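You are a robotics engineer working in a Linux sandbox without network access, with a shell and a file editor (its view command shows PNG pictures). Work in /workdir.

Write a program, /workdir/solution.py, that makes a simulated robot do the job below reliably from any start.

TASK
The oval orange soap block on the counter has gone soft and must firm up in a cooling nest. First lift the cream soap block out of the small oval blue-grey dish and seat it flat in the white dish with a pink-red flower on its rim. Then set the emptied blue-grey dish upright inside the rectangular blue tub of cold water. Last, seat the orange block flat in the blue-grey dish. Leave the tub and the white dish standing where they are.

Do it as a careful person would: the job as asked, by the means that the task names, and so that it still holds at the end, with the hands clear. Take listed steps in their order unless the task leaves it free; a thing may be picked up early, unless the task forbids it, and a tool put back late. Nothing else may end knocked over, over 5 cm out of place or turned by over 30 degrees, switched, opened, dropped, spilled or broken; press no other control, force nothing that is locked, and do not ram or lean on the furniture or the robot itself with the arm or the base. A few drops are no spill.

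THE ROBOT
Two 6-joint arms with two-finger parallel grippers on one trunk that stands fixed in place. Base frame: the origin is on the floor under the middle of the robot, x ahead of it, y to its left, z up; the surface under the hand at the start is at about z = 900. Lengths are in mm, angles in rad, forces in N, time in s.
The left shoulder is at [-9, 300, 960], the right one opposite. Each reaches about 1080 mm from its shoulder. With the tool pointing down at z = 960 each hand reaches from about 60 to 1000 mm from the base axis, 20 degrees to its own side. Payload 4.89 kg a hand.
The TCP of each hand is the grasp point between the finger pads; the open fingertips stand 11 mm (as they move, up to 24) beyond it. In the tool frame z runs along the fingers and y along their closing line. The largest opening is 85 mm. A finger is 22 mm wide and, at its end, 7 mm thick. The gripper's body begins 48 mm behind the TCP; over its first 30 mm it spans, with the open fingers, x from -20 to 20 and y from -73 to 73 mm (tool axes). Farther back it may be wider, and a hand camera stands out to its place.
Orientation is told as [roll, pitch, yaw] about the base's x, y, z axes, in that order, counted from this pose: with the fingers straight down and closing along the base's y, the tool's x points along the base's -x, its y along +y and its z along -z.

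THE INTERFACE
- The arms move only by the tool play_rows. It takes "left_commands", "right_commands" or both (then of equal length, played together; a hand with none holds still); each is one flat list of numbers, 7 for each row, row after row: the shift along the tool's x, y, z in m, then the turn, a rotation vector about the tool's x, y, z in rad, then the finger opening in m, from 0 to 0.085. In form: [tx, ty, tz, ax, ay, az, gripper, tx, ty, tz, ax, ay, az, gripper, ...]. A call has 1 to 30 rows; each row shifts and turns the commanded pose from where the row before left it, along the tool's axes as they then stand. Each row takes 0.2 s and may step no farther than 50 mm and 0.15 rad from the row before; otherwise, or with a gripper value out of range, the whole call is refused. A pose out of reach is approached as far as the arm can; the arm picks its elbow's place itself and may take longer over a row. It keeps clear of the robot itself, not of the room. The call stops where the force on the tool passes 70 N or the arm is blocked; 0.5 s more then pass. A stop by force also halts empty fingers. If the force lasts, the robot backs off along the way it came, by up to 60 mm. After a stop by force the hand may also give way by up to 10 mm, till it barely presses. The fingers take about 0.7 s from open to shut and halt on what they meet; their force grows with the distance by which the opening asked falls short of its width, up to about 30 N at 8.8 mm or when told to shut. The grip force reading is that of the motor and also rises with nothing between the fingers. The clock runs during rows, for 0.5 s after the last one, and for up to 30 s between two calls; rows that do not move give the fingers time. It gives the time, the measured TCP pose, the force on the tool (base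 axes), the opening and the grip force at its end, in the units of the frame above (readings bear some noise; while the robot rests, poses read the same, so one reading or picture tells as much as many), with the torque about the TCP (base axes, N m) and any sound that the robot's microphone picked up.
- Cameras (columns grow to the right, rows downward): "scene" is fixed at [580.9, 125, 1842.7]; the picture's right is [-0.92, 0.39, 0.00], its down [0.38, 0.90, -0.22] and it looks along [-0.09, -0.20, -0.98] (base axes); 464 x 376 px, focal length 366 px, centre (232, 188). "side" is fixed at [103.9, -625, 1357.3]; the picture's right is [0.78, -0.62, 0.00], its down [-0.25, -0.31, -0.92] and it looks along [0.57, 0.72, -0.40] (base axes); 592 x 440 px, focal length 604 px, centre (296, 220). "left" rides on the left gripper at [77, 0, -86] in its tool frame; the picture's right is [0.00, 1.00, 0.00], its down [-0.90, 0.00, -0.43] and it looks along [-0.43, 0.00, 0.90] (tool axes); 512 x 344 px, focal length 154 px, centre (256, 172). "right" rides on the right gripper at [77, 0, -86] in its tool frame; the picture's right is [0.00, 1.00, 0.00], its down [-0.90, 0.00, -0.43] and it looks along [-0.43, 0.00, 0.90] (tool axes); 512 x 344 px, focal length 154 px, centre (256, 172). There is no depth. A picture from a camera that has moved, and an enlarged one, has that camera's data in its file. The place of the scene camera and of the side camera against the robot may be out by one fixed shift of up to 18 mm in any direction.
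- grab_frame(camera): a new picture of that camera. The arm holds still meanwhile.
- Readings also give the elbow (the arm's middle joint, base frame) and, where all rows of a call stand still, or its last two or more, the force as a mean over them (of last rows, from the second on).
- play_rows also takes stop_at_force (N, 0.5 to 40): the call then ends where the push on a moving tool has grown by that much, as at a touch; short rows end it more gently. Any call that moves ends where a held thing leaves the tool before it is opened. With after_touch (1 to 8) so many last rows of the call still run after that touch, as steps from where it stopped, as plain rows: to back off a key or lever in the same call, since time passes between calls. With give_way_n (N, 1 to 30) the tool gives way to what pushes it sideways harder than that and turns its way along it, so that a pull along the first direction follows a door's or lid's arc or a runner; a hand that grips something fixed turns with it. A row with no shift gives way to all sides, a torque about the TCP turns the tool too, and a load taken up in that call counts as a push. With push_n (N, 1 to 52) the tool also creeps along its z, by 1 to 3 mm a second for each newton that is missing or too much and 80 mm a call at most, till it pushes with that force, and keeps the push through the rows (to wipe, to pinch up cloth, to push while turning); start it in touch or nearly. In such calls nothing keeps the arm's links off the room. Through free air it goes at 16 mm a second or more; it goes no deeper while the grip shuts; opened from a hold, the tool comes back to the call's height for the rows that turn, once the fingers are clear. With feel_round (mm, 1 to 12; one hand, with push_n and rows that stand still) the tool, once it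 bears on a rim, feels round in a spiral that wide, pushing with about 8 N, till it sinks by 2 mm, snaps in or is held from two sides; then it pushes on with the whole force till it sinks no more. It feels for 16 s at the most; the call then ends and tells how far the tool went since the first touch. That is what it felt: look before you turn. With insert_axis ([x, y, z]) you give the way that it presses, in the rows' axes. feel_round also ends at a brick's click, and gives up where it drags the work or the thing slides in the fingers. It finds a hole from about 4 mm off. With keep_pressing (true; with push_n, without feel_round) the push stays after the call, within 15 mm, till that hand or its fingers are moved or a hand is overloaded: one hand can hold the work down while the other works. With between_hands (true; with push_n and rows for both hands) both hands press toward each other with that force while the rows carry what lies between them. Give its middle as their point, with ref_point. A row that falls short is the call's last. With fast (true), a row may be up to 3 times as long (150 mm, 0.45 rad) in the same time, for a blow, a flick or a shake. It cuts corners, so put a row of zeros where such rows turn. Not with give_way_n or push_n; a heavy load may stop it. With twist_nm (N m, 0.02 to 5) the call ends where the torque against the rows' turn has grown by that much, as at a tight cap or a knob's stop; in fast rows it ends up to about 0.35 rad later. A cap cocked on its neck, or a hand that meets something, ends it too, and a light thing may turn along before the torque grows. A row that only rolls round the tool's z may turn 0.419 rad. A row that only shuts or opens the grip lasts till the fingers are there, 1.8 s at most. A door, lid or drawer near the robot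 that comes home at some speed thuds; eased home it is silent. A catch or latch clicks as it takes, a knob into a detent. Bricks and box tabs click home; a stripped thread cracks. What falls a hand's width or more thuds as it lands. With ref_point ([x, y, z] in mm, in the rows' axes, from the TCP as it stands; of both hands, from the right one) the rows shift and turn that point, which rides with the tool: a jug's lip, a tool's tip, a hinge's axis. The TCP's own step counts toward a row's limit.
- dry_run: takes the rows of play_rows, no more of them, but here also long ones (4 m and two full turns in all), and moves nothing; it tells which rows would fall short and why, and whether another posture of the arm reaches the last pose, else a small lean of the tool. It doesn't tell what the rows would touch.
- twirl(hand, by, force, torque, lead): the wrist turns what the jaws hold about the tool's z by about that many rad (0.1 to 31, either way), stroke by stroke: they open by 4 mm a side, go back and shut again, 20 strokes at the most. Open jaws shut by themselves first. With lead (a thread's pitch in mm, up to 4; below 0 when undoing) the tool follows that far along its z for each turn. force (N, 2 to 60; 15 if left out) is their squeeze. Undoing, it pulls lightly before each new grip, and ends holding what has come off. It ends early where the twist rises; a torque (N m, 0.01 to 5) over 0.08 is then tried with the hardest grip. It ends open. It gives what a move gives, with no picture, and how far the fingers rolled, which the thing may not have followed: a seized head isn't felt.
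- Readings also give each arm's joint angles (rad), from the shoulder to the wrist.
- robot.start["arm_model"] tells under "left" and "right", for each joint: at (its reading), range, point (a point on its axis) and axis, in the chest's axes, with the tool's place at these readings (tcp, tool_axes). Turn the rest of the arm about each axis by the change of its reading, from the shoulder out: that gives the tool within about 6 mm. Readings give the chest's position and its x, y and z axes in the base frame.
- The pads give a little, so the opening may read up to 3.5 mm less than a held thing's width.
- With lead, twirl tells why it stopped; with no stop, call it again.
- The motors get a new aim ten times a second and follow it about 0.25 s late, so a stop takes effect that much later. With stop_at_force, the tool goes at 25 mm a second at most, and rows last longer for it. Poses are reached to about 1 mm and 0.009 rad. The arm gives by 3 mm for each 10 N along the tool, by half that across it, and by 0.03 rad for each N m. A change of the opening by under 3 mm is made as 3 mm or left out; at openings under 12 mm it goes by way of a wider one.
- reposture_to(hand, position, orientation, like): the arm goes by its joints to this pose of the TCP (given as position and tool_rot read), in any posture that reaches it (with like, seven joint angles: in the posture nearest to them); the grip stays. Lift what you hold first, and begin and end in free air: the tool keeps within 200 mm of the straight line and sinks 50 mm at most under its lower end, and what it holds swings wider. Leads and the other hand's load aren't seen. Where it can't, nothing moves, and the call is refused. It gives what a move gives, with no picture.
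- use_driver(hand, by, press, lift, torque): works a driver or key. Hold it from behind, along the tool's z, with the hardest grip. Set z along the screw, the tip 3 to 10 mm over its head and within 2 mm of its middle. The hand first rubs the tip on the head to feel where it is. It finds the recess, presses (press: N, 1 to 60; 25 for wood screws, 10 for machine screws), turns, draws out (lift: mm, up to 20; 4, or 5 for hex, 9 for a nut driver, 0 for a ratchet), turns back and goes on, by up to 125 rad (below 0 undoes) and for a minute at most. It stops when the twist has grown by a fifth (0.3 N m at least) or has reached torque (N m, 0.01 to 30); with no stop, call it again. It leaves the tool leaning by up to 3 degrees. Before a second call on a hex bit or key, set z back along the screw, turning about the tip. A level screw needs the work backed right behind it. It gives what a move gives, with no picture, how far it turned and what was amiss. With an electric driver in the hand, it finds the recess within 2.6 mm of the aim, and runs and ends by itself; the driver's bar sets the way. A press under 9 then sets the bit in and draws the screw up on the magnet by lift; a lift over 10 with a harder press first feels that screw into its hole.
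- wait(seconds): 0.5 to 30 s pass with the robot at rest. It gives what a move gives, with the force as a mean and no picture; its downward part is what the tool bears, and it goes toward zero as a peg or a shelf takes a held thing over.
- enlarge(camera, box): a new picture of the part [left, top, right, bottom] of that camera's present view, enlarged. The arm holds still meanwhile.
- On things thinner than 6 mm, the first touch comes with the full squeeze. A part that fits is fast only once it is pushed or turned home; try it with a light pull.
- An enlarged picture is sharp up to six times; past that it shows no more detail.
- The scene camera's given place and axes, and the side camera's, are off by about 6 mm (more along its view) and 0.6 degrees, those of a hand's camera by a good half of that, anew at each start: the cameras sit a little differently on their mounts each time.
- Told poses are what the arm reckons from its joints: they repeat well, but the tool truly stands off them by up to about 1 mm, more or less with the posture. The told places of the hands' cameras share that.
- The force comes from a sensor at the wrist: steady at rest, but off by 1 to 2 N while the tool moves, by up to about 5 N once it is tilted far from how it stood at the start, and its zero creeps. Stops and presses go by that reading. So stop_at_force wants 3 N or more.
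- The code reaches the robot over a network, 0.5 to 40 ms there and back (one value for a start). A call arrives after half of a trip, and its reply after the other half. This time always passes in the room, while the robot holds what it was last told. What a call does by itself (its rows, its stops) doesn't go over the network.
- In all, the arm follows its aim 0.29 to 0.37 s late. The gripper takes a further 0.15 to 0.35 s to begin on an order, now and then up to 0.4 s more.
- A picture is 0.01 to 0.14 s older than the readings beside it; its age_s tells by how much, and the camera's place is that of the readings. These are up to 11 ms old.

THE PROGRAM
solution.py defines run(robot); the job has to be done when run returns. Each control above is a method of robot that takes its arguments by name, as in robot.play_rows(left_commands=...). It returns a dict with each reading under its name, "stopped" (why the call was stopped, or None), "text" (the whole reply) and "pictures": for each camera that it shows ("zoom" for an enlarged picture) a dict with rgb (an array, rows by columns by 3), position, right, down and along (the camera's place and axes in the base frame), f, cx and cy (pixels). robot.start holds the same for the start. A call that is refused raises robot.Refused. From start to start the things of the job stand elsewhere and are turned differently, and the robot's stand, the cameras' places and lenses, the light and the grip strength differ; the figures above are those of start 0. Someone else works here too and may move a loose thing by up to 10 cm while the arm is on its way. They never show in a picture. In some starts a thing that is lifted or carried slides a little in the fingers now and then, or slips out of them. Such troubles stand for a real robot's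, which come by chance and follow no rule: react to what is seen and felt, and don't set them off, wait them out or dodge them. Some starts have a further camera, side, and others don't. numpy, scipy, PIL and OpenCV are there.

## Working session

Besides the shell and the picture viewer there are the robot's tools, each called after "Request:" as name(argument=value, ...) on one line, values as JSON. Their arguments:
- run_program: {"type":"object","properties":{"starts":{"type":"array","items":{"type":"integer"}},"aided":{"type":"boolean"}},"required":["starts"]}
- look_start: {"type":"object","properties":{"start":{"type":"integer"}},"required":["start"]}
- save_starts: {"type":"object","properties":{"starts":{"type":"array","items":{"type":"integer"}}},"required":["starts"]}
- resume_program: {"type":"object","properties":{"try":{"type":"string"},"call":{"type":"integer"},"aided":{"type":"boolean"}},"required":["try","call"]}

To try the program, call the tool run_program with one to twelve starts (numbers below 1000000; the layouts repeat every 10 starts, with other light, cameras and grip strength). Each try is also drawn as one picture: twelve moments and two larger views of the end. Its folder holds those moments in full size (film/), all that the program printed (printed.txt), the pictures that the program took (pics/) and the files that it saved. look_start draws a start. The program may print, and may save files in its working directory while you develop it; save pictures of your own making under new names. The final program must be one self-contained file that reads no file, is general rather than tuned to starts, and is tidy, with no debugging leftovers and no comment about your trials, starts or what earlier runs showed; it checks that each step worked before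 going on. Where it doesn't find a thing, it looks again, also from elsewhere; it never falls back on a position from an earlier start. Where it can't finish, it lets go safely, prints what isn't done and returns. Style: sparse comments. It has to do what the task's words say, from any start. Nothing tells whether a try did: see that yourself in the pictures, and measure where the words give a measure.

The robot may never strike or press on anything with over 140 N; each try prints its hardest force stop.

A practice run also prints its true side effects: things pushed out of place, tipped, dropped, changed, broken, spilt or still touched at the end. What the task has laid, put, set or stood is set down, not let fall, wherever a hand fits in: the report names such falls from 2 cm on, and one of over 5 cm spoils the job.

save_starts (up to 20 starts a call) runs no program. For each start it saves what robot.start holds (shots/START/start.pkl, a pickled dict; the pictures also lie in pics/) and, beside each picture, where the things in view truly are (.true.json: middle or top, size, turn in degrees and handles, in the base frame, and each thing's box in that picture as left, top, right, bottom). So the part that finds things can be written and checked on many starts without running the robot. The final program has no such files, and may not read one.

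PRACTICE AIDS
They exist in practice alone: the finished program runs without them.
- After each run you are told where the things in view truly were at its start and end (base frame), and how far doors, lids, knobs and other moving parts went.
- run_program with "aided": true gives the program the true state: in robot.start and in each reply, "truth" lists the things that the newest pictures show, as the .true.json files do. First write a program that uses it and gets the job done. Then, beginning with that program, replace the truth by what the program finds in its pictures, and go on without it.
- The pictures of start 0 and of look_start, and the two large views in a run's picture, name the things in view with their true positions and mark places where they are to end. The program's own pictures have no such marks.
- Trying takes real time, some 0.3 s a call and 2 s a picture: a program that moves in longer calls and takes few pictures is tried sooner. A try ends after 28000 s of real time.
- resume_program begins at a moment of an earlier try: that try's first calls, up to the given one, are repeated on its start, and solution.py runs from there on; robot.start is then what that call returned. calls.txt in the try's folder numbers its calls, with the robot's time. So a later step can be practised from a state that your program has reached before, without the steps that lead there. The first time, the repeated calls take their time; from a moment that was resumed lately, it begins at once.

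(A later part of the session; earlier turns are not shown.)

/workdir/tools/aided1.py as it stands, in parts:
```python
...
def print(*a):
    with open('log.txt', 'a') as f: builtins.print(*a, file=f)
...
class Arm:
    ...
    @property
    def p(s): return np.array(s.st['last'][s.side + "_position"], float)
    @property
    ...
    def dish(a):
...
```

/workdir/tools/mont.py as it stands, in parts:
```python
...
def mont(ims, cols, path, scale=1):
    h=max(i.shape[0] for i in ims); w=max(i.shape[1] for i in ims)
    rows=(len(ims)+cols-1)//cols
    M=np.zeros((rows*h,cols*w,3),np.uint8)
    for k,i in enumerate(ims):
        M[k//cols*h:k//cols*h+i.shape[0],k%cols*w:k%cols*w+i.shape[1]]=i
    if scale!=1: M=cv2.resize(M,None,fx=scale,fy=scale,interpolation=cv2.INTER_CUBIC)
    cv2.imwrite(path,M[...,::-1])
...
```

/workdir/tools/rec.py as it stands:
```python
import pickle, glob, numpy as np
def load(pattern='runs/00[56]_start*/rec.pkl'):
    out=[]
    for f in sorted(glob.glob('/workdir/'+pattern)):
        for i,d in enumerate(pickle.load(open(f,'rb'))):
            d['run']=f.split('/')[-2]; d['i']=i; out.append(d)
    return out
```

```bash
cd /workdir; grep -h -A1 "left the" runs/006_start*/log.txt | grep -v STOP | cut -c1-170; mkdir -p src; cat > src/vision.py <<'E'
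"""Cooling nest: cream soap into the flowered dish, grey dish into the tub, orange soap into the grey dish.

Things are found by matching shape models to the hand cameras' pictures. Lengths in mm, angles in rad.
"""
from dataclasses import dataclass

import cv2
import numpy as np
from scipy.spatial.transform import Rotation

COUNTER = 900.0
UP = np.array([0.0, 0.0, 1.0])

# (log R/G, log B/G) against the bare counter, and the spread about that hue
COLOURS = {
    "bare": ((0.0, 0.0), 0.05),
    "cream": ((0.02, -0.10), 0.03),
    "orange": ((0.33, -0.45), 0.09),
    "grey": ((-0.12, 0.05), 0.045),
    "blue": ((-0.42, 0.40), 0.13),
    "leaf": ((-0.26, -0.25), 0.10),
    "flower": ((0.80, 0.16), 0.16),
}


# ---------------------------------------------------------------- geometry

def turn(vector):
    return Rotation.from_rotvec(vector).as_matrix()


def wrap(angle, period=2 * np.pi):
    return (angle + period / 2) % period - period / 2


@dataclass
class Pose:
    p: np.ndarray
    R: np.ndarray

    @staticmethod
    def flat(x, y, z, yaw):
        return Pose(np.array([x, y, z], float), turn(UP * yaw))

    def __matmul__(self, other):
        if isinstance(other, Pose):
            return Pose(self.p + self.R @ other.p, self.R @ other.R)
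        return np.asarray(other) @ self.R.T + self.p

    def inverse(self):
        return Pose(-self.R.T @ self.p, self.R.T)

    def shifted(self, by):
        return Pose(self.p + by, self.R)

    def at_height(self, z):
        return Pose(np.array([self.p[0], self.p[1], z]), self.R)

    @property
    def yaw(self):
        return np.arctan2(self.R[1, 0], self.R[0, 0])

    @property
    def tilt(self):
        return np.arccos(min(1.0, abs(self.R[2, 2])))


def oval(a, b, z, power=2.0, centre=(0.0, 0.0), angle=0.0, spacing=3.0):
    """Evenly spaced points on a level superellipse."""
    t = np.linspace(0, 2 * np.pi, 361)
    radius = (np.abs(np.cos(t) / a) ** power + np.abs(np.sin(t) / b) ** power) ** (-1 / power)
    points = np.c_[radius * np.cos(t + angle) + centre[0], radius * np.sin(t + angle) + centre[1], np.full(361, z)]
    return resample(points, spacing)


def rounded_box(a, b, z, corner, spacing=4.0):
    t = (np.arange(41) % 40 + 0.5) * np.pi / 20
    x = np.sign(np.cos(t)) * (a - corner) + corner * np.cos(t)
    y = np.sign(np.sin(t)) * (b - corner) + corner * np.sin(t)
    return resample(np.c_[x, y, np.full(41, z)], spacing)


def resample(loop, spacing, measure=None):
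    """Even points along a closed line; `measure` gives the coordinates in which they are to be even."""
    steps = np.linalg.norm(np.diff(loop if measure is None else measure, axis=0), axis=1)
    along = np.r_[0, np.cumsum(steps)]
    at = np.linspace(0, along[-1], max(8, int(along[-1] / spacing)), endpoint=False)
    return np.stack([np.interp(at, along, loop[:, k]) for k in range(3)], 1)


def with_tangents(loops):
    points = np.concatenate(loops)
    tangents = np.concatenate([np.roll(loop, -1, 0) - np.roll(loop, 1, 0) for loop in loops])
    return points, tangents / np.linalg.norm(tangents, axis=1, keepdims=True)


# ---------------------------------------------------------------- things

@dataclass(eq=False)
class Shape:
    """Origin in the middle of the underside (of a soap: of its body), x along the length."""
    name: str
    half: tuple
    rest: float      # height of the origin over what the thing stands on
    level: float     # height of the main outline
    body: np.ndarray
    lines: list      # sharp edges seen from above, the main outline first; none on a soap
    patches: list    # (colour, points); together they tell the thing by its colours
    surround: np.ndarray
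    period: float = np.pi
    floor: float = 0.0


def soap_shape(name, colour, a, b, half_height):
    heights = np.sin(np.linspace(-1, 1, 13) * 1.2) / np.sin(1.2)
    scales = np.sqrt(1 - 0.45 * heights ** 2)
    body = np.concatenate([oval(a * s, b * s, z * half_height, 2.7, spacing=2.0) for z, s in zip(heights, scales)])
    inside = np.concatenate([oval(a * s, b * s, 0.0, 2.7) for s in (0.3, 0.6, 0.85)])
    return Shape(name, (a, b), half_height, 0.0, body, [], [(colour, inside)], oval(a + 9, b + 9, 0.0, 2.7))


def dish_shape():
    rim = oval(56.5, 41, 29)
    wall = np.concatenate([oval(54, 38.5, 29), oval(50, 35, 24), oval(45, 30, 22)])
    return Shape("blue-grey dish", (56.5, 41), 0.0, 29.0, np.r_[rim, oval(52, 37, 5)],
                 [rim, oval(53.5, 38, 29), oval(49, 33.5, 16)], [("grey", wall)], oval(64, 48, 29), floor=16.0)


def tub_shape():
    rim = rounded_box(80, 55, 49, 13)
    wall = np.r_[rounded_box(78.5, 53.5, 49, 12), rounded_box(76, 51, 46, 10)]
    return Shape("blue tub", (80, 55), 0.0, 49.0, np.r_[rim, rounded_box(80, 55, 3, 13)],
                 [rim, rounded_box(77, 52, 49, 10)], [("blue", wall)], rounded_box(90, 65, 49, 20), floor=4.0)


def flowered_shape():
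    leaves = [(18.5, 7, (54, -16), 0.91), (23, 9, (-41.5, -28), -0.58), (18, 6, (-59.5, -2), -1.45)]
    petals = [(11.3, 13.5, (26, -35.5), 0.0), (7, 8, (12.3, -39.5), 0.0)]

    def ovals(parts, z, scale):
        return [oval(a * scale, b * scale, z, 2.0, centre, angle) for a, b, centre, angle in parts]

    rim = oval(68, 45, 20)
    patches = [("leaf", np.concatenate(ovals(leaves, 22, 0.55))), ("flower", np.concatenate(ovals(petals[:1], 25, 0.55)))]
    return Shape("flowered dish", (68, 46), 0.0, 22.0, np.r_[oval(68, 46, 23), oval(60, 38, 2)],
                 [rim] + ovals(leaves, 22, 1.0) + ovals(petals, 25, 1.0), patches,
                 np.r_[oval(80, 60, 22), oval(35, 14, 22)], period=2 * np.pi, floor=6.0)


CREAM = soap_shape("cream soap", "cream", 35, 20, 13)
ORANGE = soap_shape("orange soap", "orange", 32, 19.5, 15)
DISH, TUB, FLOWERED = dish_shape(), tub_shape(), flowered_shape()


# ---------------------------------------------------------------- gripper

def fingertip(gap):
    """How far the fingertips stand beyond the TCP; the fingers swing on links."""
    return 57.15 * np.sqrt(1 - (gap / 114.3 - 0.098) ** 2) - 32.8


def gripper_parts(gap):
    """The gripper as convex parts in the tool frame: each two rectangles (half x, y from, y to, z)."""
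    tip, pad = fingertip(gap), gap / 2
    sections = [((11, pad, pad + 7.5, tip), (11, pad, pad + 14, tip - 9)),
                ((11, pad, pad + 14, tip - 9), (13, pad, pad + 15, tip - 40)),
                ((19, pad, pad + 24, tip - 40), (20, pad, pad + 33, tip - 50)),
                ((20, pad, pad + 33, tip - 50), (20, 0, 73, -75))]
    parts = [np.array([[sx * x, side * y, z] for x, y0, y1, z in pair for y in (y0, y1) for sx in (-1, 1)], float)
             for pair in sections for side in (-1, 1)]
    palm = [[sx * x, sy * 40, z] for x, z in ((20, -48), (38, -85)) for sx in (-1, 1) for sy in (-1, 1)]
    return parts + [np.array(palm, float)]


# ---------------------------------------------------------------- pictures

def sample(image, uv):
    uv = np.asarray(uv, np.float32) - 0.5
    flat = uv.reshape(-1, uv.shape[-2], 2)
    out = cv2.remap(image, flat[..., 0], flat[..., 1], cv2.INTER_LINEAR, borderValue=0)
    return out.reshape(uv.shape[:-1] + image.shape[2:])


class View:
    """A picture with its camera, as colour and edge maps."""

    def __init__(self, picture, correction=0.0):
        axes = np.array([picture[k] for k in ("right", "down", "along")], float)
        self.position, self.axes = np.array(picture["position"], float) + correction, axes
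        self.f, self.centre = picture["f"], np.array([picture["cx"], picture["cy"]], float)
        self.rgb = np.asarray(picture["rgb"], np.float32)
        self.visible = np.ones(self.rgb.shape[:2], np.float32)
        self.visible[[0, 1, -2, -1]] = self.visible[:, [0, 1, -2, -1]] = 0
        log = np.log(cv2.GaussianBlur(self.rgb, (0, 0), 0.8) + 12)
        self.light = log.mean(2)
        self.hue = np.dstack([log[..., 0] - log[..., 1], log[..., 2] - log[..., 1]])
        pale = (np.abs(self.hue[..., 0] - 0.05) < 0.16) & (np.abs(self.hue[..., 1] + 0.05) < 0.2)
        if pale.any():
            pale &= self.light >= np.median(self.light[pale])
            self.hue -= np.median(self.hue[pale], 0)
            self.light -= np.median(self.light[pale])
        self.edges = self.edge_field()
        self.maps = {}

    def edge_field(self):
        """Per pixel the edge's strength (0 to 1) along its doubled angle."""
        channels = np.dstack([self.light, 2 * cv2.GaussianBlur(self.hue, (0, 0), 0.8)])
        gx, gy = (cv2.Scharr(channels, -1, *d, scale=1 / 32) for d in ((1, 0), (0, 1)))
        xx, yy, xy = (cv2.GaussianBlur(v.sum(2), (0, 0), 0.6) for v in (gx * gx, gy * gy, gx * gy))
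        size = np.sqrt(xx + yy) + 1e-6
        strength = size / (cv2.dilate(size, np.ones((5, 5))) + 2 * np.median(size))
        return np.dstack([xx - yy, 2 * xy]) * (strength ** 2 / size ** 2)[..., None]

    def colour(self, name):
        if name not in self.maps:
            hue, spread = COLOURS[name]
            hue = np.float32(hue)
            depth = np.clip(self.hue @ hue / (hue @ hue + 1e-9), 0.75, 1.4)
            off = self.hue - depth[..., None] * hue
            self.maps[name] = np.exp(-0.5 * (off ** 2).sum(2) / spread ** 2).astype(np.float32)
        return self.maps[name]

    def project(self, points):
        d = (np.asarray(points) - self.position) @ self.axes.T
        return self.centre + self.f * d[..., :2] / np.maximum(d[..., 2:], 5.0)

    def scale(self, point):
        """Pixels per mm at that point."""
        return self.f / max(20.0, (point - self.position) @ self.axes[2])

    def hide(self, points, margin=2.0):
        """Leaves out what a convex body covers; returns the view."""
        hull = cv2.convexHull(np.clip(self.project(points), -9000, 9000).astype(np.int32))
        cv2.fillConvexPoly(self.visible, hull, 0)
        cv2.polylines(self.visible, [hull], True, 0, max(1, int(2 * margin * self.scale(points.mean(0)))))
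        return self

    def contour(self, shape, pose):
        """The edges that the thing would show here: points and tangents in the base frame."""
        if shape.lines:
            return with_tangents([pose @ line for line in shape.lines])
        points = pose @ shape.body
        uv = self.project(points)
        hull = cv2.convexHull(uv.astype(np.float32), returnPoints=False)[:, 0]
        hull = np.r_[hull, hull[0]]
        return with_tangents([resample(points[hull], 2 * self.scale(pose.p), uv[hull])])

    def profiles(self, points, tangents, offsets):
        """Edge strength across a contour at the offsets (px), how visible its points are, and their normals."""
        uv = self.project(points)
        along = self.project(points + 0.5 * tangents) - uv
        normal = along[:, ::-1] * [1, -1] / (np.linalg.norm(along, axis=1, keepdims=True) + 1e-9)
        doubled = np.c_[normal[:, 0] ** 2 - normal[:, 1] ** 2, 2 * normal[:, 0] * normal[:, 1]]
        across = uv[:, None] + offsets[:, None] * normal[:, None]
        strength = np.maximum((sample(self.edges, across) * doubled[:, None]).sum(2), 0)
        return strength * sample(self.visible, across), sample(self.visible, uv), normal


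@dataclass
class Sighting:
    pose: Pose
    edge: float
    colour: float
    seen: float

    @property
    def score(self):
        return self.edge * (0.3 + 0.7 * self.colour) * min(1.0, self.seen / 0.5)


STANDING = np.array([30, 30, 1.5, 1e-4, 1e-4, 0.5])


def fit(shape, views, start, freedom=STANDING, reach=4.0):
    """Pulls the thing's edges onto those in the views. `freedom`: likely shift and turn, in the thing's axes."""
    pose = start
    for width in np.r_[np.geomspace(reach, 0.6, 12), 0.6, 0.6]:
        moved = np.r_[start.R.T @ (pose.p - start.p), Rotation.from_matrix(start.R.T @ pose.R).as_rotvec()]
        system, pull = np.diag(1 / freedom ** 2), -moved / freedom ** 2
        for view in views:
            points, tangents = view.contour(shape, pose)
            scale = view.scale(pose.p)
            sigma = max(width * scale, 0.8)
            offsets = np.linspace(-2.5, 2.5, 2 * int(2.5 * sigma) + 3) * sigma
            strength, _, normal = view.profiles(points, tangents, offsets)
            votes = strength ** 2 * np.exp(-0.5 * (offsets / sigma) ** 2)
            best = votes.max(1)
            weight = best / (best + 0.1) * (scale / sigma) ** 2 / 4
            wanted = votes @ offsets / (votes.sum(1) + 1e-9) / scale
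            motions = [np.broadcast_to(axis, points.shape) for axis in start.R.T]
            motions += [np.cross(axis, points - pose.p) for axis in start.R.T]
            uv = view.project(points)
            J = np.stack([((view.project(points + 0.01 * m) - uv) * normal).sum(1) for m in motions], 1) * 100 / scale
            system += J.T @ (J * weight[:, None])
            pull += 1.4 * J.T @ (wanted * weight)
        step = np.linalg.solve(system, pull)
        pose = Pose(pose.p + start.R @ step[:3], turn(start.R @ step[3:]) @ pose.R)
    return judge(shape, views, pose)


def judge(shape, views, pose):
    edge, colour, seen = [], [], []
    for view in views:
        offsets = np.linspace(-1, 1, 5) * max(0.8 * view.scale(pose.p), 0.8)
        strength, visible, _ = view.profiles(*view.contour(shape, pose), offsets)
        edge.append((strength.max(1) * visible).sum() / (visible.sum() + 3))
        seen.append(visible.mean())
        shares = []
        for name, points in shape.patches:
            uv = view.project(pose @ points)
            visible = sample(view.visible, uv)
            if visible.mean() > 0.2:
                shares.append(sample(view.colour(name), uv) @ visible / visible.sum())
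        colour.append(np.mean(shares) if shares else 0.0)
    return Sighting(pose, np.mean(edge), np.mean(colour), np.mean(seen))


def candidates(shape, view, centre, extent, foot=COUNTER, count=3, cell=2.0):
    """The likeliest level poses within `extent` (x, y) of `centre`, by matching a top view."""
    half = int((max(shape.half) + 35) / cell)
    xs, ys = (c + cell * np.arange(-int(e / cell) - half, int(e / cell) + half + 1) for c, e in zip(centre, extent))
    z = foot + shape.rest
    grid = np.stack(np.broadcast_arrays(xs[None], ys[:, None], z + shape.level), -1)
    uv = view.project(grid)
    visible = sample(view.visible, uv)
    blur = max(0.5, 0.5 * cell * view.scale(grid.mean((0, 1))))

    def top_view(image):
        return sample(cv2.GaussianBlur(image, (0, 0), blur), uv)

    colours = [top_view(view.colour(name)) * visible for name, _ in shape.patches]
    field = top_view(view.edges)
    angle = np.arctan2(field[..., 1], field[..., 0]) / 2
    normal = [np.gradient(uv[..., 0], axis=k) * np.cos(angle) + np.gradient(uv[..., 1], axis=k) * np.sin(angle) for k in (1, 0)]
    doubled = 2 * np.arctan2(normal[1], normal[0])
    size = np.linalg.norm(field, axis=2) * visible
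    edges = [(size * f(doubled)).astype(np.float32) for f in (np.cos, np.sin)]
    outline, tangents = with_tangents(shape.lines or [oval(*shape.half, 0.0, 2.7)])

    def stamp(points, weights):
        kernel = np.zeros((2 * half + 1, 2 * half + 1), np.float32)
        cells = np.rint(points[:, :2] / cell).astype(int) + half
        np.add.at(kernel, (cells[:, 1], cells[:, 0]), weights / len(points))
        return kernel

    yaws = np.arange(0, shape.period, np.pi / 20)
    scores = []
    for yaw in yaws:
        R = turn(UP * yaw)
        doubled = 2 * (np.arctan2(tangents[:, 1], tangents[:, 0]) + yaw) + np.pi
        terms = [(image, 2 * stamp(outline @ R.T, f(doubled))) for image, f in zip(edges, (np.cos, np.sin))]
        for image, (_, points) in zip(colours, shape.patches):
            terms.append((image, (stamp(points @ R.T, 1.0) - stamp(shape.surround @ R.T, 0.8)) / len(colours)))
        scores.append(sum(cv2.matchTemplate(image, kernel, cv2.TM_CCORR) for image, kernel in terms))
    best, which = np.max(scores, 0), np.argmax(scores, 0)
    found = []
    for _ in range(count):
        row, col = np.unravel_index(np.argmax(best), best.shape)
        found.append(Pose.flat(xs[col + half], ys[row + half], z, yaws[which[row, col]]))
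        cv2.circle(best, (int(col), int(row)), int(12 / cell), -9, -1)
    return found


def search(shape, view, centre, extent, foot=COUNTER, count=3):
    poses = candidates(shape, view, centre, extent, foot, count)
    return sorted((fit(shape, [view], pose) for pose in poses), key=lambda s: -s.score)
E
cat > tools/dev.py <<'E'
import sys; sys.path.insert(0,'/workdir/tools'); sys.path.insert(0,'/workdir/src')
from rec import *; from mont import mont; import cv2, time
import vision as V
from vision import *
N = dict(cream='milk soap bar', orange='honey soap bar', dish='soap dish', tub='tablet tub', white='flower dish')
OFF = dict(cream=0, orange=0, dish=np.pi / 2, tub=0, white=np.pi / 2)
SH = dict(cream=CREAM,orange=ORANGE,dish=DISH,tub=TUB,white=FLOWERED)
def true_pose(d,n):
    t=d['truth'].get(N[n])
    if not t: return None
    c=t.get('centre',t.get('top'))
    z={'cream':c[2],'orange':c[2],'dish':c[2]-14.2,'tub':c[2]-4,'white':c[2]-6}[n]
    return Pose.flat(c[0],c[1],z,np.radians(t['yaw'])+OFF[n])
def view_of(d,corr=0.0):
    v=View(d['pic'],corr)
    if 'p' in d:
        T=Pose(d['p']+corr,d['R'])
        for part in gripper_parts(d['gap']): v.hide(T@part)
    return v
def draw(v,items,mask=True,s=1):
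    im=np.clip(v.rgb*min(2.5,200/np.percentile(v.rgb,95)),0,255).astype(np.uint8).copy()
    if mask:
        cs,_=cv2.findContours((v.visible<0.5).astype(np.uint8),cv2.RETR_LIST,cv2.CHAIN_APPROX_NONE); cv2.drawContours(im,cs,-1,(0,255,255),1)
    if s!=1: im=cv2.resize(im,None,fx=s,fy=s,interpolation=cv2.INTER_CUBIC)
    for sh,pose,col in items:
        for u in v.project(v.contour(sh,pose)[0]):
            cv2.circle(im,(int(u[0]*s),int(u[1]*s)),1 if s>1 else 0,col,-1)
    return im
def err(pose,t,sh):
    return np.r_[pose.p-t.p,np.degrees(wrap(pose.yaw-t.yaw,sh.period))]
E
cat > tools/t1.py <<'E'
from dev import *
R=load(); ims=[]
pick=[('flip','white',3),('flip','dish',6),('flip','tub',9),('hover','cream',2),('close','orange',5),('over','tub',5)]
for tag,n,k in pick:
    d=[d for d in R if d['tag']==tag and d['thing']==n][k]
    t0=time.time(); v=view_of(d); t=true_pose(d,n); t1=time.time()
    s=search(SH[n],v,t.p[:2],(60,60),t.p[2]-SH[n].rest)
    print(tag,n,'%.2f %.2f'%(t1-t0,time.time()-t1),err(s[0].pose,t,SH[n]).round(1),[(round(float(x.edge),2),round(float(x.colour),2),round(float(x.seen),2)) for x in s])
    ims.append(draw(v,[(SH[n],s[0].pose,(255,0,0))]))
mont(ims,3,'/workdir/out/a.png')
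E
cd tools; python3 t1.py
```

```text
lifted dish 77.7 [471.5, 70.7, 999.9] gap 0.0 Fz -0.5 | [[525.0, 70.0, 914.0], 92.0, 0, [900.0, 929.0], 77.7]
--
lifted dish 75.5 [522.1, 69.6, 991.3] gap 0.0 Fz -0.8 | [[577.0, 72.0, 914.0], 89.0, 0, [900.0, 929.0], 75.5]
flip white 0.06 0.27 [-0.8 -2.   6.8 -0.9] [(0.5, 0.77, 1.0), (0.32, 0.67, 1.0), (0.18, 0.51, 0.98)]
flip dish 0.03 0.12 [ 0.8 -1.1 -0.3  1.8] [(0.46, 0.95, 1.0), (0.46, 0.94, 1.0), (0.44, 0.94, 1.0)]
flip tub 0.03 0.13 [-3.2 -0.6  2.1  0.3] [(0.66, 0.95, 1.0), (0.66, 0.95, 1.0), (0.53, 0.77, 0.75)]
hover cream 0.02 0.10 [ 2.7 -5.5 -4.7 -0.4] [(0.69, 0.95, 1.0), (0.69, 0.95, 1.0), (0.32, 0.69, 1.0)]
close orange 0.02 0.09 [ 0.4  1.8 -1.2  0.5] [(0.78, 0.93, 1.0), (0.78, 0.93, 1.0), (0.78, 0.93, 1.0)]
over tub 0.02 0.12 [ 2.8 -1.  -0.1 -0.6] [(0.39, 0.61, 0.72), (0.35, 0.53, 0.74), (0.27, 0.6, 0.56)]
```

View /workdir/out/a.png

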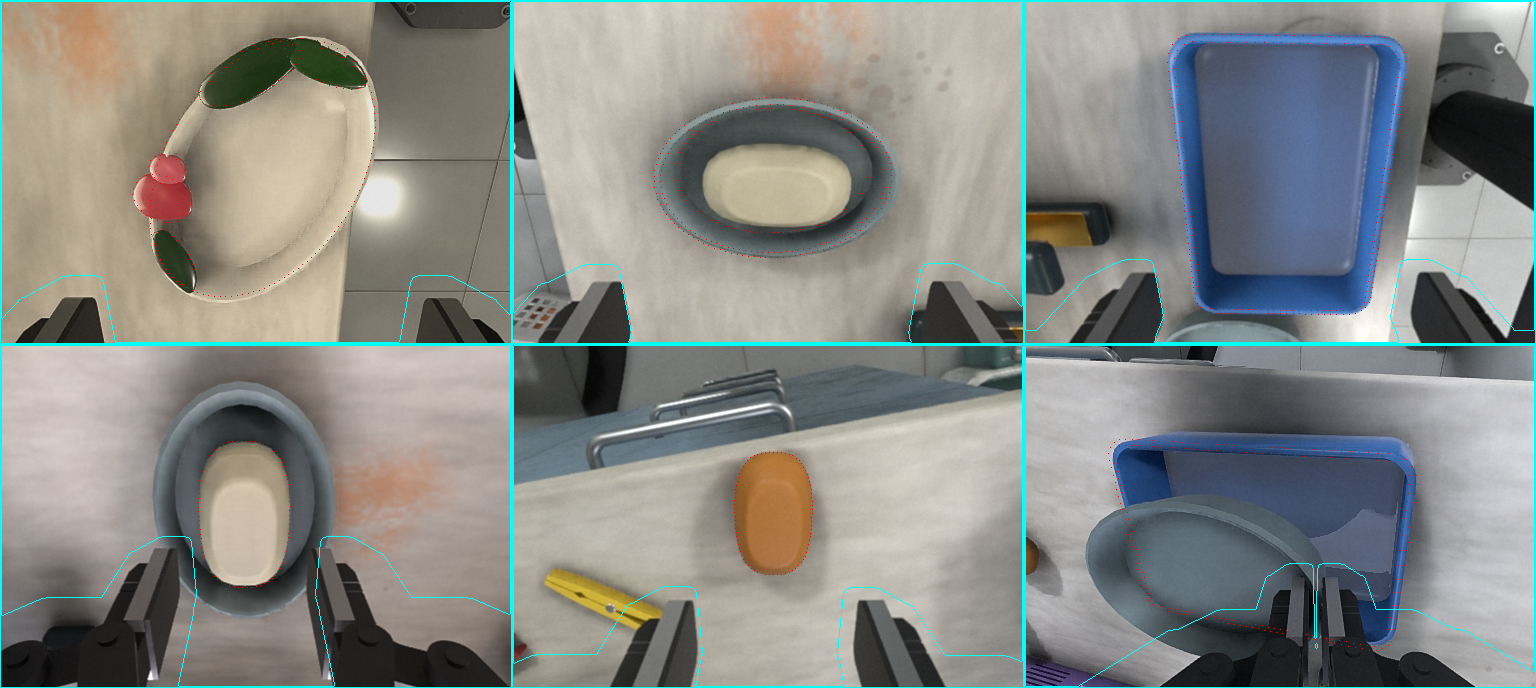

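```bash
cd /workdir/tools; cat > t2.py <<'E'
from dev import *
import pickle
R=load()
obs=[]
for d in R:
    if d['tag'] not in('flip','close','hover','done') or not d['thing']: continue
    names={'cream':['cream','dish'],'white':['white']+(['cream'] if d['tag']=='done' else []),'tub':['tub']+(['dish'] if d['tag']=='done' else []),'dish':['dish']+(['orange'] if d['tag']=='done' else ['cream'] if d['tag']=='flip' else []),'orange':['orange']}[d['thing']]
    v=view_of(d)
    for n in names:
        t=true_pose(d,n)
        if d['truth'][N[n]]['at']!=d['t'] and n not in ('tub','white'): continue
        s=search(SH[n],v,t.p[:2],(12,12),t.p[2]-SH[n].rest,count=1)[0]
        s=fit(SH[n],[v],s.pose,np.array([30,30,8,1e-4,1e-4,.5]),reach=2)
        e=err(s.pose,t,SH[n])
        obs.append(dict(run=d['run'],i=d['i'],side=d['side'],n=n,tag=d['tag'],e=d['R'].T@e[:3],ew=e,yaw=e[3],arm=d['R'].T@(t.p-v.position),edge=s.edge,col=s.colour,R=d['R'],t=t))
cal={}
for key in sorted({(o['run'],o['side']) for o in obs}):
    O=[o for o in obs if (o['run'],o['side'])==key]
    w=np.ones(len(O))
    for it in range(5):
        A=np.concatenate([np.c_[np.eye(3),np.cross(np.eye(3),o['arm']).T]*k*np.array([1,1,.4])[:,None] for o,k in zip(O,w)]+[np.diag([0.2]*3+[150]*3)])
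        b=np.concatenate([o['e']*k*[1,1,.4] for o,k in zip(O,w)]+[np.zeros(6)])
        x=np.linalg.lstsq(A,b,rcond=None)[0]
        for o in O: o['res']=o['e']-x[:3]-np.cross(x[3:],o['arm'])
        w=np.array([1/np.sqrt(1+((o['res']*[1,1,.4])**2).sum()) for o in O])
    cal[key]=x
    if '-v' in sys.argv: print(key,x[:3].round(1),np.degrees(x[3:]).round(2))
for n in SH:
    O=[o for o in obs if o['n']==n]
    res=np.array([np.r_[o['t'].R.T@o['R']@o['res'],o['yaw']] for o in O])
    print(n,len(O),'median',np.median(res,0).round(1),'p90',np.percentile(np.abs(res),90,axis=0).round(1),'max',np.abs(res).max(0).round(1),'edge',np.percentile([o['edge'] for o in O],[0,10,50]).round(2),'col',np.percentile([o['col'] for o in O],[0,10,50]).round(2))
pickle.dump(cal,open('../out/cal.pkl','wb'))
E
python3 t2.py -v
```

```text
('005_start0', 'left') [-4.1 -1.2 -2.2] [ 0.01 -0.02  0.01]
('005_start0', 'right') [-1.4  1.6 -2.6] [-0.05 -0.02  0.06]
('005_start1', 'left') [-0.1  0.8 -3. ] [-0.02 -0.01 -0.01]
('005_start1', 'right') [ 3.2 -2.4 -7.1] [-0.02  0.03  0.01]
('005_start2', 'left') [-2.4 -4.8  4.3] [0.06 0.05 0.04]
('005_start2', 'right') [ 1.8 -5.4  2.5] [0.1  0.06 0.05]
('005_start3', 'left') [-1.8  2.5 -0. ] [-0.07  0.08 -0.02]
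('005_start3', 'right') [-1.5  2.2  0. ] [-0.02 -0.03  0.03]
('006_start4', 'left') [-2.3  1.   0.9] [-0.02  0.09 -0.01]
('006_start4', 'right') [ 0.1  2.1 -0.8] [-0.11  0.02 -0.04]
('006_start5', 'left') [-2.6  1.4  2.4] [-0.04  0.08 -0.01]
('006_start5', 'right') [-2.9  0.6  3.1] [-0.03 -0.03  0.05]
('006_start6', 'left') [-0.7 -2.1  2.5] [0.08 0.08 0.02]
('006_start6', 'right') [ 3.2 -1.5 -3.9] [0.05 0.08 0.04]
('006_start7', 'left') [ 3.8 -1.9 -4.8] [-0.    0.01  0.02]
('006_start7', 'right') [0.1 2.  2.6] [0.02 0.05 0.04]
('006_start8', 'left') [-4.5 -1.7  2.4] [0.03 0.03 0.01]
('006_start8', 'right') [ 0.4 -0.9 -0.3] [-0.01  0.06  0.05]
('006_start9', 'left') [-5.7  0.5  1.5] [ 0.01 -0.06 -0.  ]
('006_start9', 'right') [-1.   0.1 -1.9] [-0.04  0.04 -0.02]
cream 50 median [-0.1  0.1 -0.5 -0. ] p90 [0.9 0.8 1.6 0.5] max [1.9 2.3 2.2 0.7] edge [0.51 0.57 0.67] col [0.89 0.94 0.97]
orange 34 median [ 0.5 -0.1 -2.5  0. ] p90 [1.8 1.  4.1 1. ] max [4.  4.9 5.9 2.2] edge [0.57 0.61 0.72] col [0.8  0.9  0.94]
dish 90 median [1.  0.1 0.9 0.1] p90 [3.1 1.7 4.3 3.6] max [10.9 10.1  6.8  9.4] edge [0.21 0.29 0.4 ] col [0.11 0.78 0.93]
tub 30 median [ 0.3 -0.3  0.6  0. ] p90 [1.6 1.8 1.7 0.6] max [3.8 2.5 2.6 0.7] edge [0.45 0.52 0.59] col [0.84 0.87 0.92]
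white 30 median [-0.1  0.2  6.5 -0.1] p90 [2.1 2.2 7.1 0.8] max [3.1 2.7 7.4 1. ] edge [0.48 0.51 0.55] col [0.41 0.59 0.78]
```

```bash
cd /workdir/tools; cat >> dev.py <<'E'
import pickle, os
CAL=pickle.load(open('/workdir/out/cal.pkl','rb')) if os.path.exists('/workdir/out/cal.pkl') else {}
def calview(d):
    x=CAL[d['run'],d['side']]
    v=View(d['pic'],-d['R']@x[:3]); T=Pose(d['p'],d['R'])
    for part in gripper_parts(d['gap']): v.hide(T@part)
    return v
E
cat > t3.py <<'E'
from dev import *
R=load(); ims=[]
pick=[('flip','dish',4),('close','dish',3),('hover','dish',8),('done','tub',5),('done','tub',3),('lifted','dish',4)]
for tag,n,k in pick:
    d=[d for d in R if d['tag']==tag and d['thing']==n][k]
    v=calview(d); t=true_pose(d,'dish')
    c=v.project(t.p+[0,0,25]); r=int(70*v.scale(t.p+[0,0,25]))
    M=np.float32([[260/r,0,260-c[0]*260/r],[0,260/r,230-c[1]*260/r]])
    im=cv2.warpAffine(np.clip(v.rgb*min(2.5,220/np.percentile(v.rgb,90)),0,255).astype(np.uint8),M+np.float32([[0,0,130/r-.5],[0,0,130/r-.5]]),(520,460),flags=cv2.INTER_CUBIC)
    for u in v.project(v.contour(DISH,t)[0])[::2]:
        u=M@np.r_[u,1]; cv2.circle(im,(int(u[0]),int(u[1])),1,(255,0,0),-1)
    ims.append(im)
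mont(ims,3,'/workdir/out/a.png')
E
python3 t3.py
```

```text
(no output)
```

View /workdir/out/a.png

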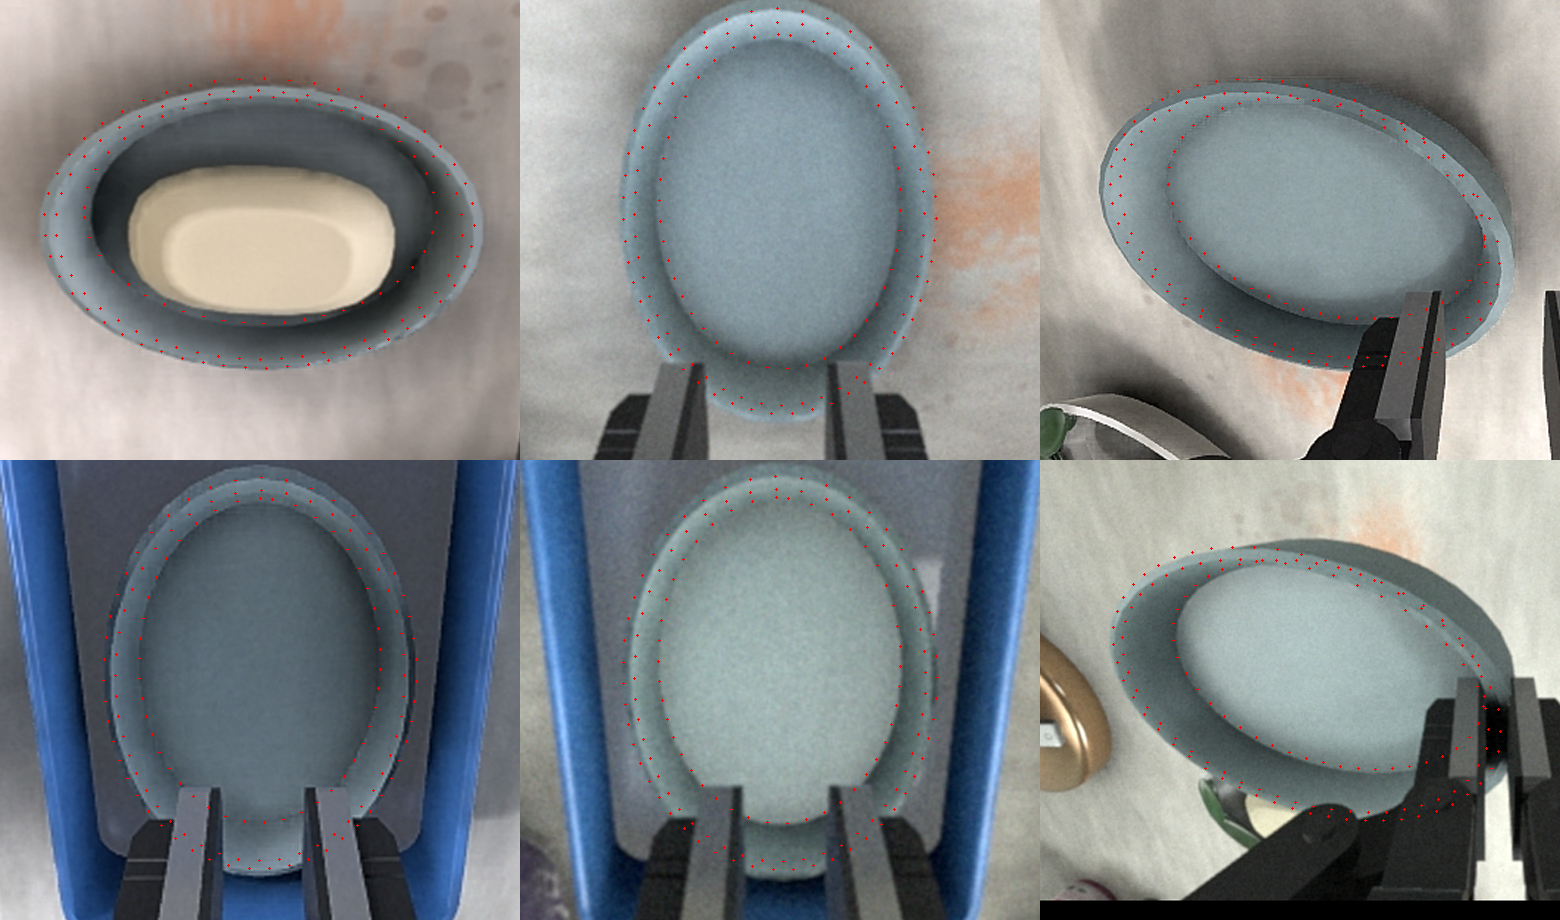

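```bash
cd /workdir; python3 - <<'E'
s=open('src/vision.py').read()
old=s[s.index("        if shape.lines:\n            return with_tangents"):s.index("    def profiles")]
new='''        points = pose @ shape.body
        uv = self.project(points)
        hull = cv2.convexHull(uv.astype(np.float32), returnPoints=False)[:, 0]
        hull = np.r_[hull, hull[0]]
        silhouette = resample(points[hull], 2 * self.scale(pose.p), uv[hull])
        return with_tangents([silhouette] + [pose @ line for line in shape.lines])

'''
s=s.replace(old,new); open('src/vision.py','w').write(s)
E
cat > tools/t4.py <<'E'
from dev import *
import dataclasses as dc
R=load()
def b_dish(q):
    rim=oval(q[0],q[1],q[2],q[3]); 
    return dc.replace(DISH,body=np.r_[rim,oval(q[4],q[5],q[6],q[3])],lines=[oval(q[0],q[1],q[2],q[3],spacing=5),oval(q[7],q[8],q[2],q[3],spacing=5),oval(q[9],q[10],q[11],q[3],spacing=4)])
def b_tub(q):
    return dc.replace(TUB,body=np.r_[rounded_box(q[0],q[1],q[2],q[3],2),rounded_box(q[4],q[5],q[6],q[3],2)],lines=[rounded_box(q[0],q[1],q[2],q[3],8),rounded_box(q[7],q[8],q[9],q[10],5)])
def b_white(q):
    L=[oval(q[k],q[k+1],q[k+5],2,(q[k+2],q[k+3]),q[k+4]/20) for k in range(6,36,6)]
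    return dc.replace(FLOWERED,body=np.r_[oval(q[0],q[1],q[2]),oval(q[3],q[4],q[5])],lines=L)
def b_soap(base):
    def f(q):
        heights = np.sin(np.linspace(-1, 1, 13) * 1.2) / np.sin(1.2)
        scales = (1 - q[4]/20 * np.abs(heights) ** (q[5]/2))
        return dc.replace(base,body=np.concatenate([oval(q[0]*s,q[1]*s,z*q[2],q[3]/4,spacing=2.0) for z,s in zip(heights,scales)]))
    return f
B=dict(dish=(b_dish,[57,40.7,29,2.0,53,37.5,5,54,38,48.5,33.5,16]),tub=(b_tub,[80,55,49,13,80,55,3,77,52,49,10]),
 white=(b_white,[68,45,20,60,38,2]+[v for a,b,x,y,t,z in [(18.5,7,54,-16,.91,22),(23,9,-41.5,-28,-.58,22),(18,6,-59.5,-2,-1.45,22),(11.3,13.5,26,-35.5,0,24),(7,8,12.3,-39.5,0,26)] for v in (a*.97,b*.97,x*.97,y*.97,t*20,z)]),
 cream=(b_soap(CREAM),[35,20,13,10.8,5.2,4.2]),orange=(b_soap(ORANGE),[32,19.5,15,10.8,5.2,4.2]))
if os.path.exists('../out/q.pkl'): B={k:(B[k][0],v) for k,v in pickle.load(open('../out/q.pkl','rb')).items()}
obs=[]
for d in R:
    if d['tag'] not in('flip','close','hover','done','at','target') or not d['thing']: continue
    if d['tag']=='target' and d['thing']!='white': continue
    names={'cream':['cream','dish'],'white':['white']+(['cream'] if d['tag']=='done' else []),'tub':['tub']+(['dish'] if d['tag']=='done' else []),'dish':['dish']+(['orange'] if d['tag']=='done' else ['cream'] if d['tag']=='flip' else []),'orange':['orange']}[d['thing']]
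    v=calview(d); v.rgb=None; v.hue=None; v.light=None
    for n in names:
        if d['truth'][N[n]]['at']!=d['t'] and n not in ('tub','white'): continue
        obs.append(dict(n=n,v=v,t=true_pose(d,n)))
def sc(sh,O):
    tot=0
    for o in O:
        v=o['v']; s,vis,_=v.profiles(*v.contour(sh,o['pose']),np.array([-.6,0,.6])); tot+=s.mean(1).sum()/vis.sum()
    return tot/len(O)
V.judge=lambda sh,views,pose: pose
Q={}
for n,(b,q) in B.items():
    q=np.array(q,float); O=[o for o in obs if o['n']==n]; O=O[::max(1,len(O)//40)]
    for rnd,step in enumerate((1,.6,.3,.2)):
        sh=b(q)
        for o in O: o['pose']=fit(sh,[o['v']],o['t'],np.array([1,1,.3,1e-4,1e-4,.01]),reach=2.0)
        best=sc(sh,O)
        for k in range(len(q)):
            st=step*(0.05 if (n=='dish' and k==3) else 1)
            if n in('cream','orange') and k==2: continue
            for sg in (1,-1):
                for _ in range(3):
                    r=q.copy(); r[k]+=sg*st; s=sc(b(r),O)
                    if s>best+1e-4: best,q=s,r
                    else: break
    res=np.array([o['t'].R.T@(o['pose'].p-o['t'].p) for o in O])
    print(n,round(best,3),q.round(1).tolist(),'bias',res.mean(0).round(1),flush=True); Q[n]=q
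pickle.dump(Q,open('../out/q.pkl','wb'))
E
cd tools; time python3 t4.py
```

```text
dish 0.343 [57.2, 40.5, 29.5, 2.0, 53.0, 35.6, 3.3, 57.1, 40.5, 49.1, 33.7, 16.2] bias [0.1 0.2 0.2]
tub 0.583 [80.2, 55.3, 48.7, 14.1, 80.0, 53.0, 3.0, 76.1, 51.7, 49.8, 11.0] bias [ 0.1 -0.3  0.3]
white 0.35 [69.5, 45.5, 23.2, 60.0, 38.0, 2.0, 14.4, 3.6, 51.8, -15.1, 18.9, 25.0, 22.3, 8.9, -42.6, -27.9, -11.0, 23.9, 13.6, 3.7, -57.7, 0.1, -27.4, 25.6, 11.2, 13.7, 26.2, -36.1, 3.2, 25.0, 6.8, 8.5, 12.2, -39.5, 1.9, 25.3] bias [-0.4  0.   0.4]
cream 0.583 [35.0, 20.0, 13.0, 10.8, 6.4, 4.2] bias [-0.   0.1  0. ]
orange 0.626 [31.2, 19.5, 15.0, 10.6, 5.4, 4.2] bias [-0. -0. -0.]
real	0m31.270s
user	0m30.268s
sys	0m0.913s
```

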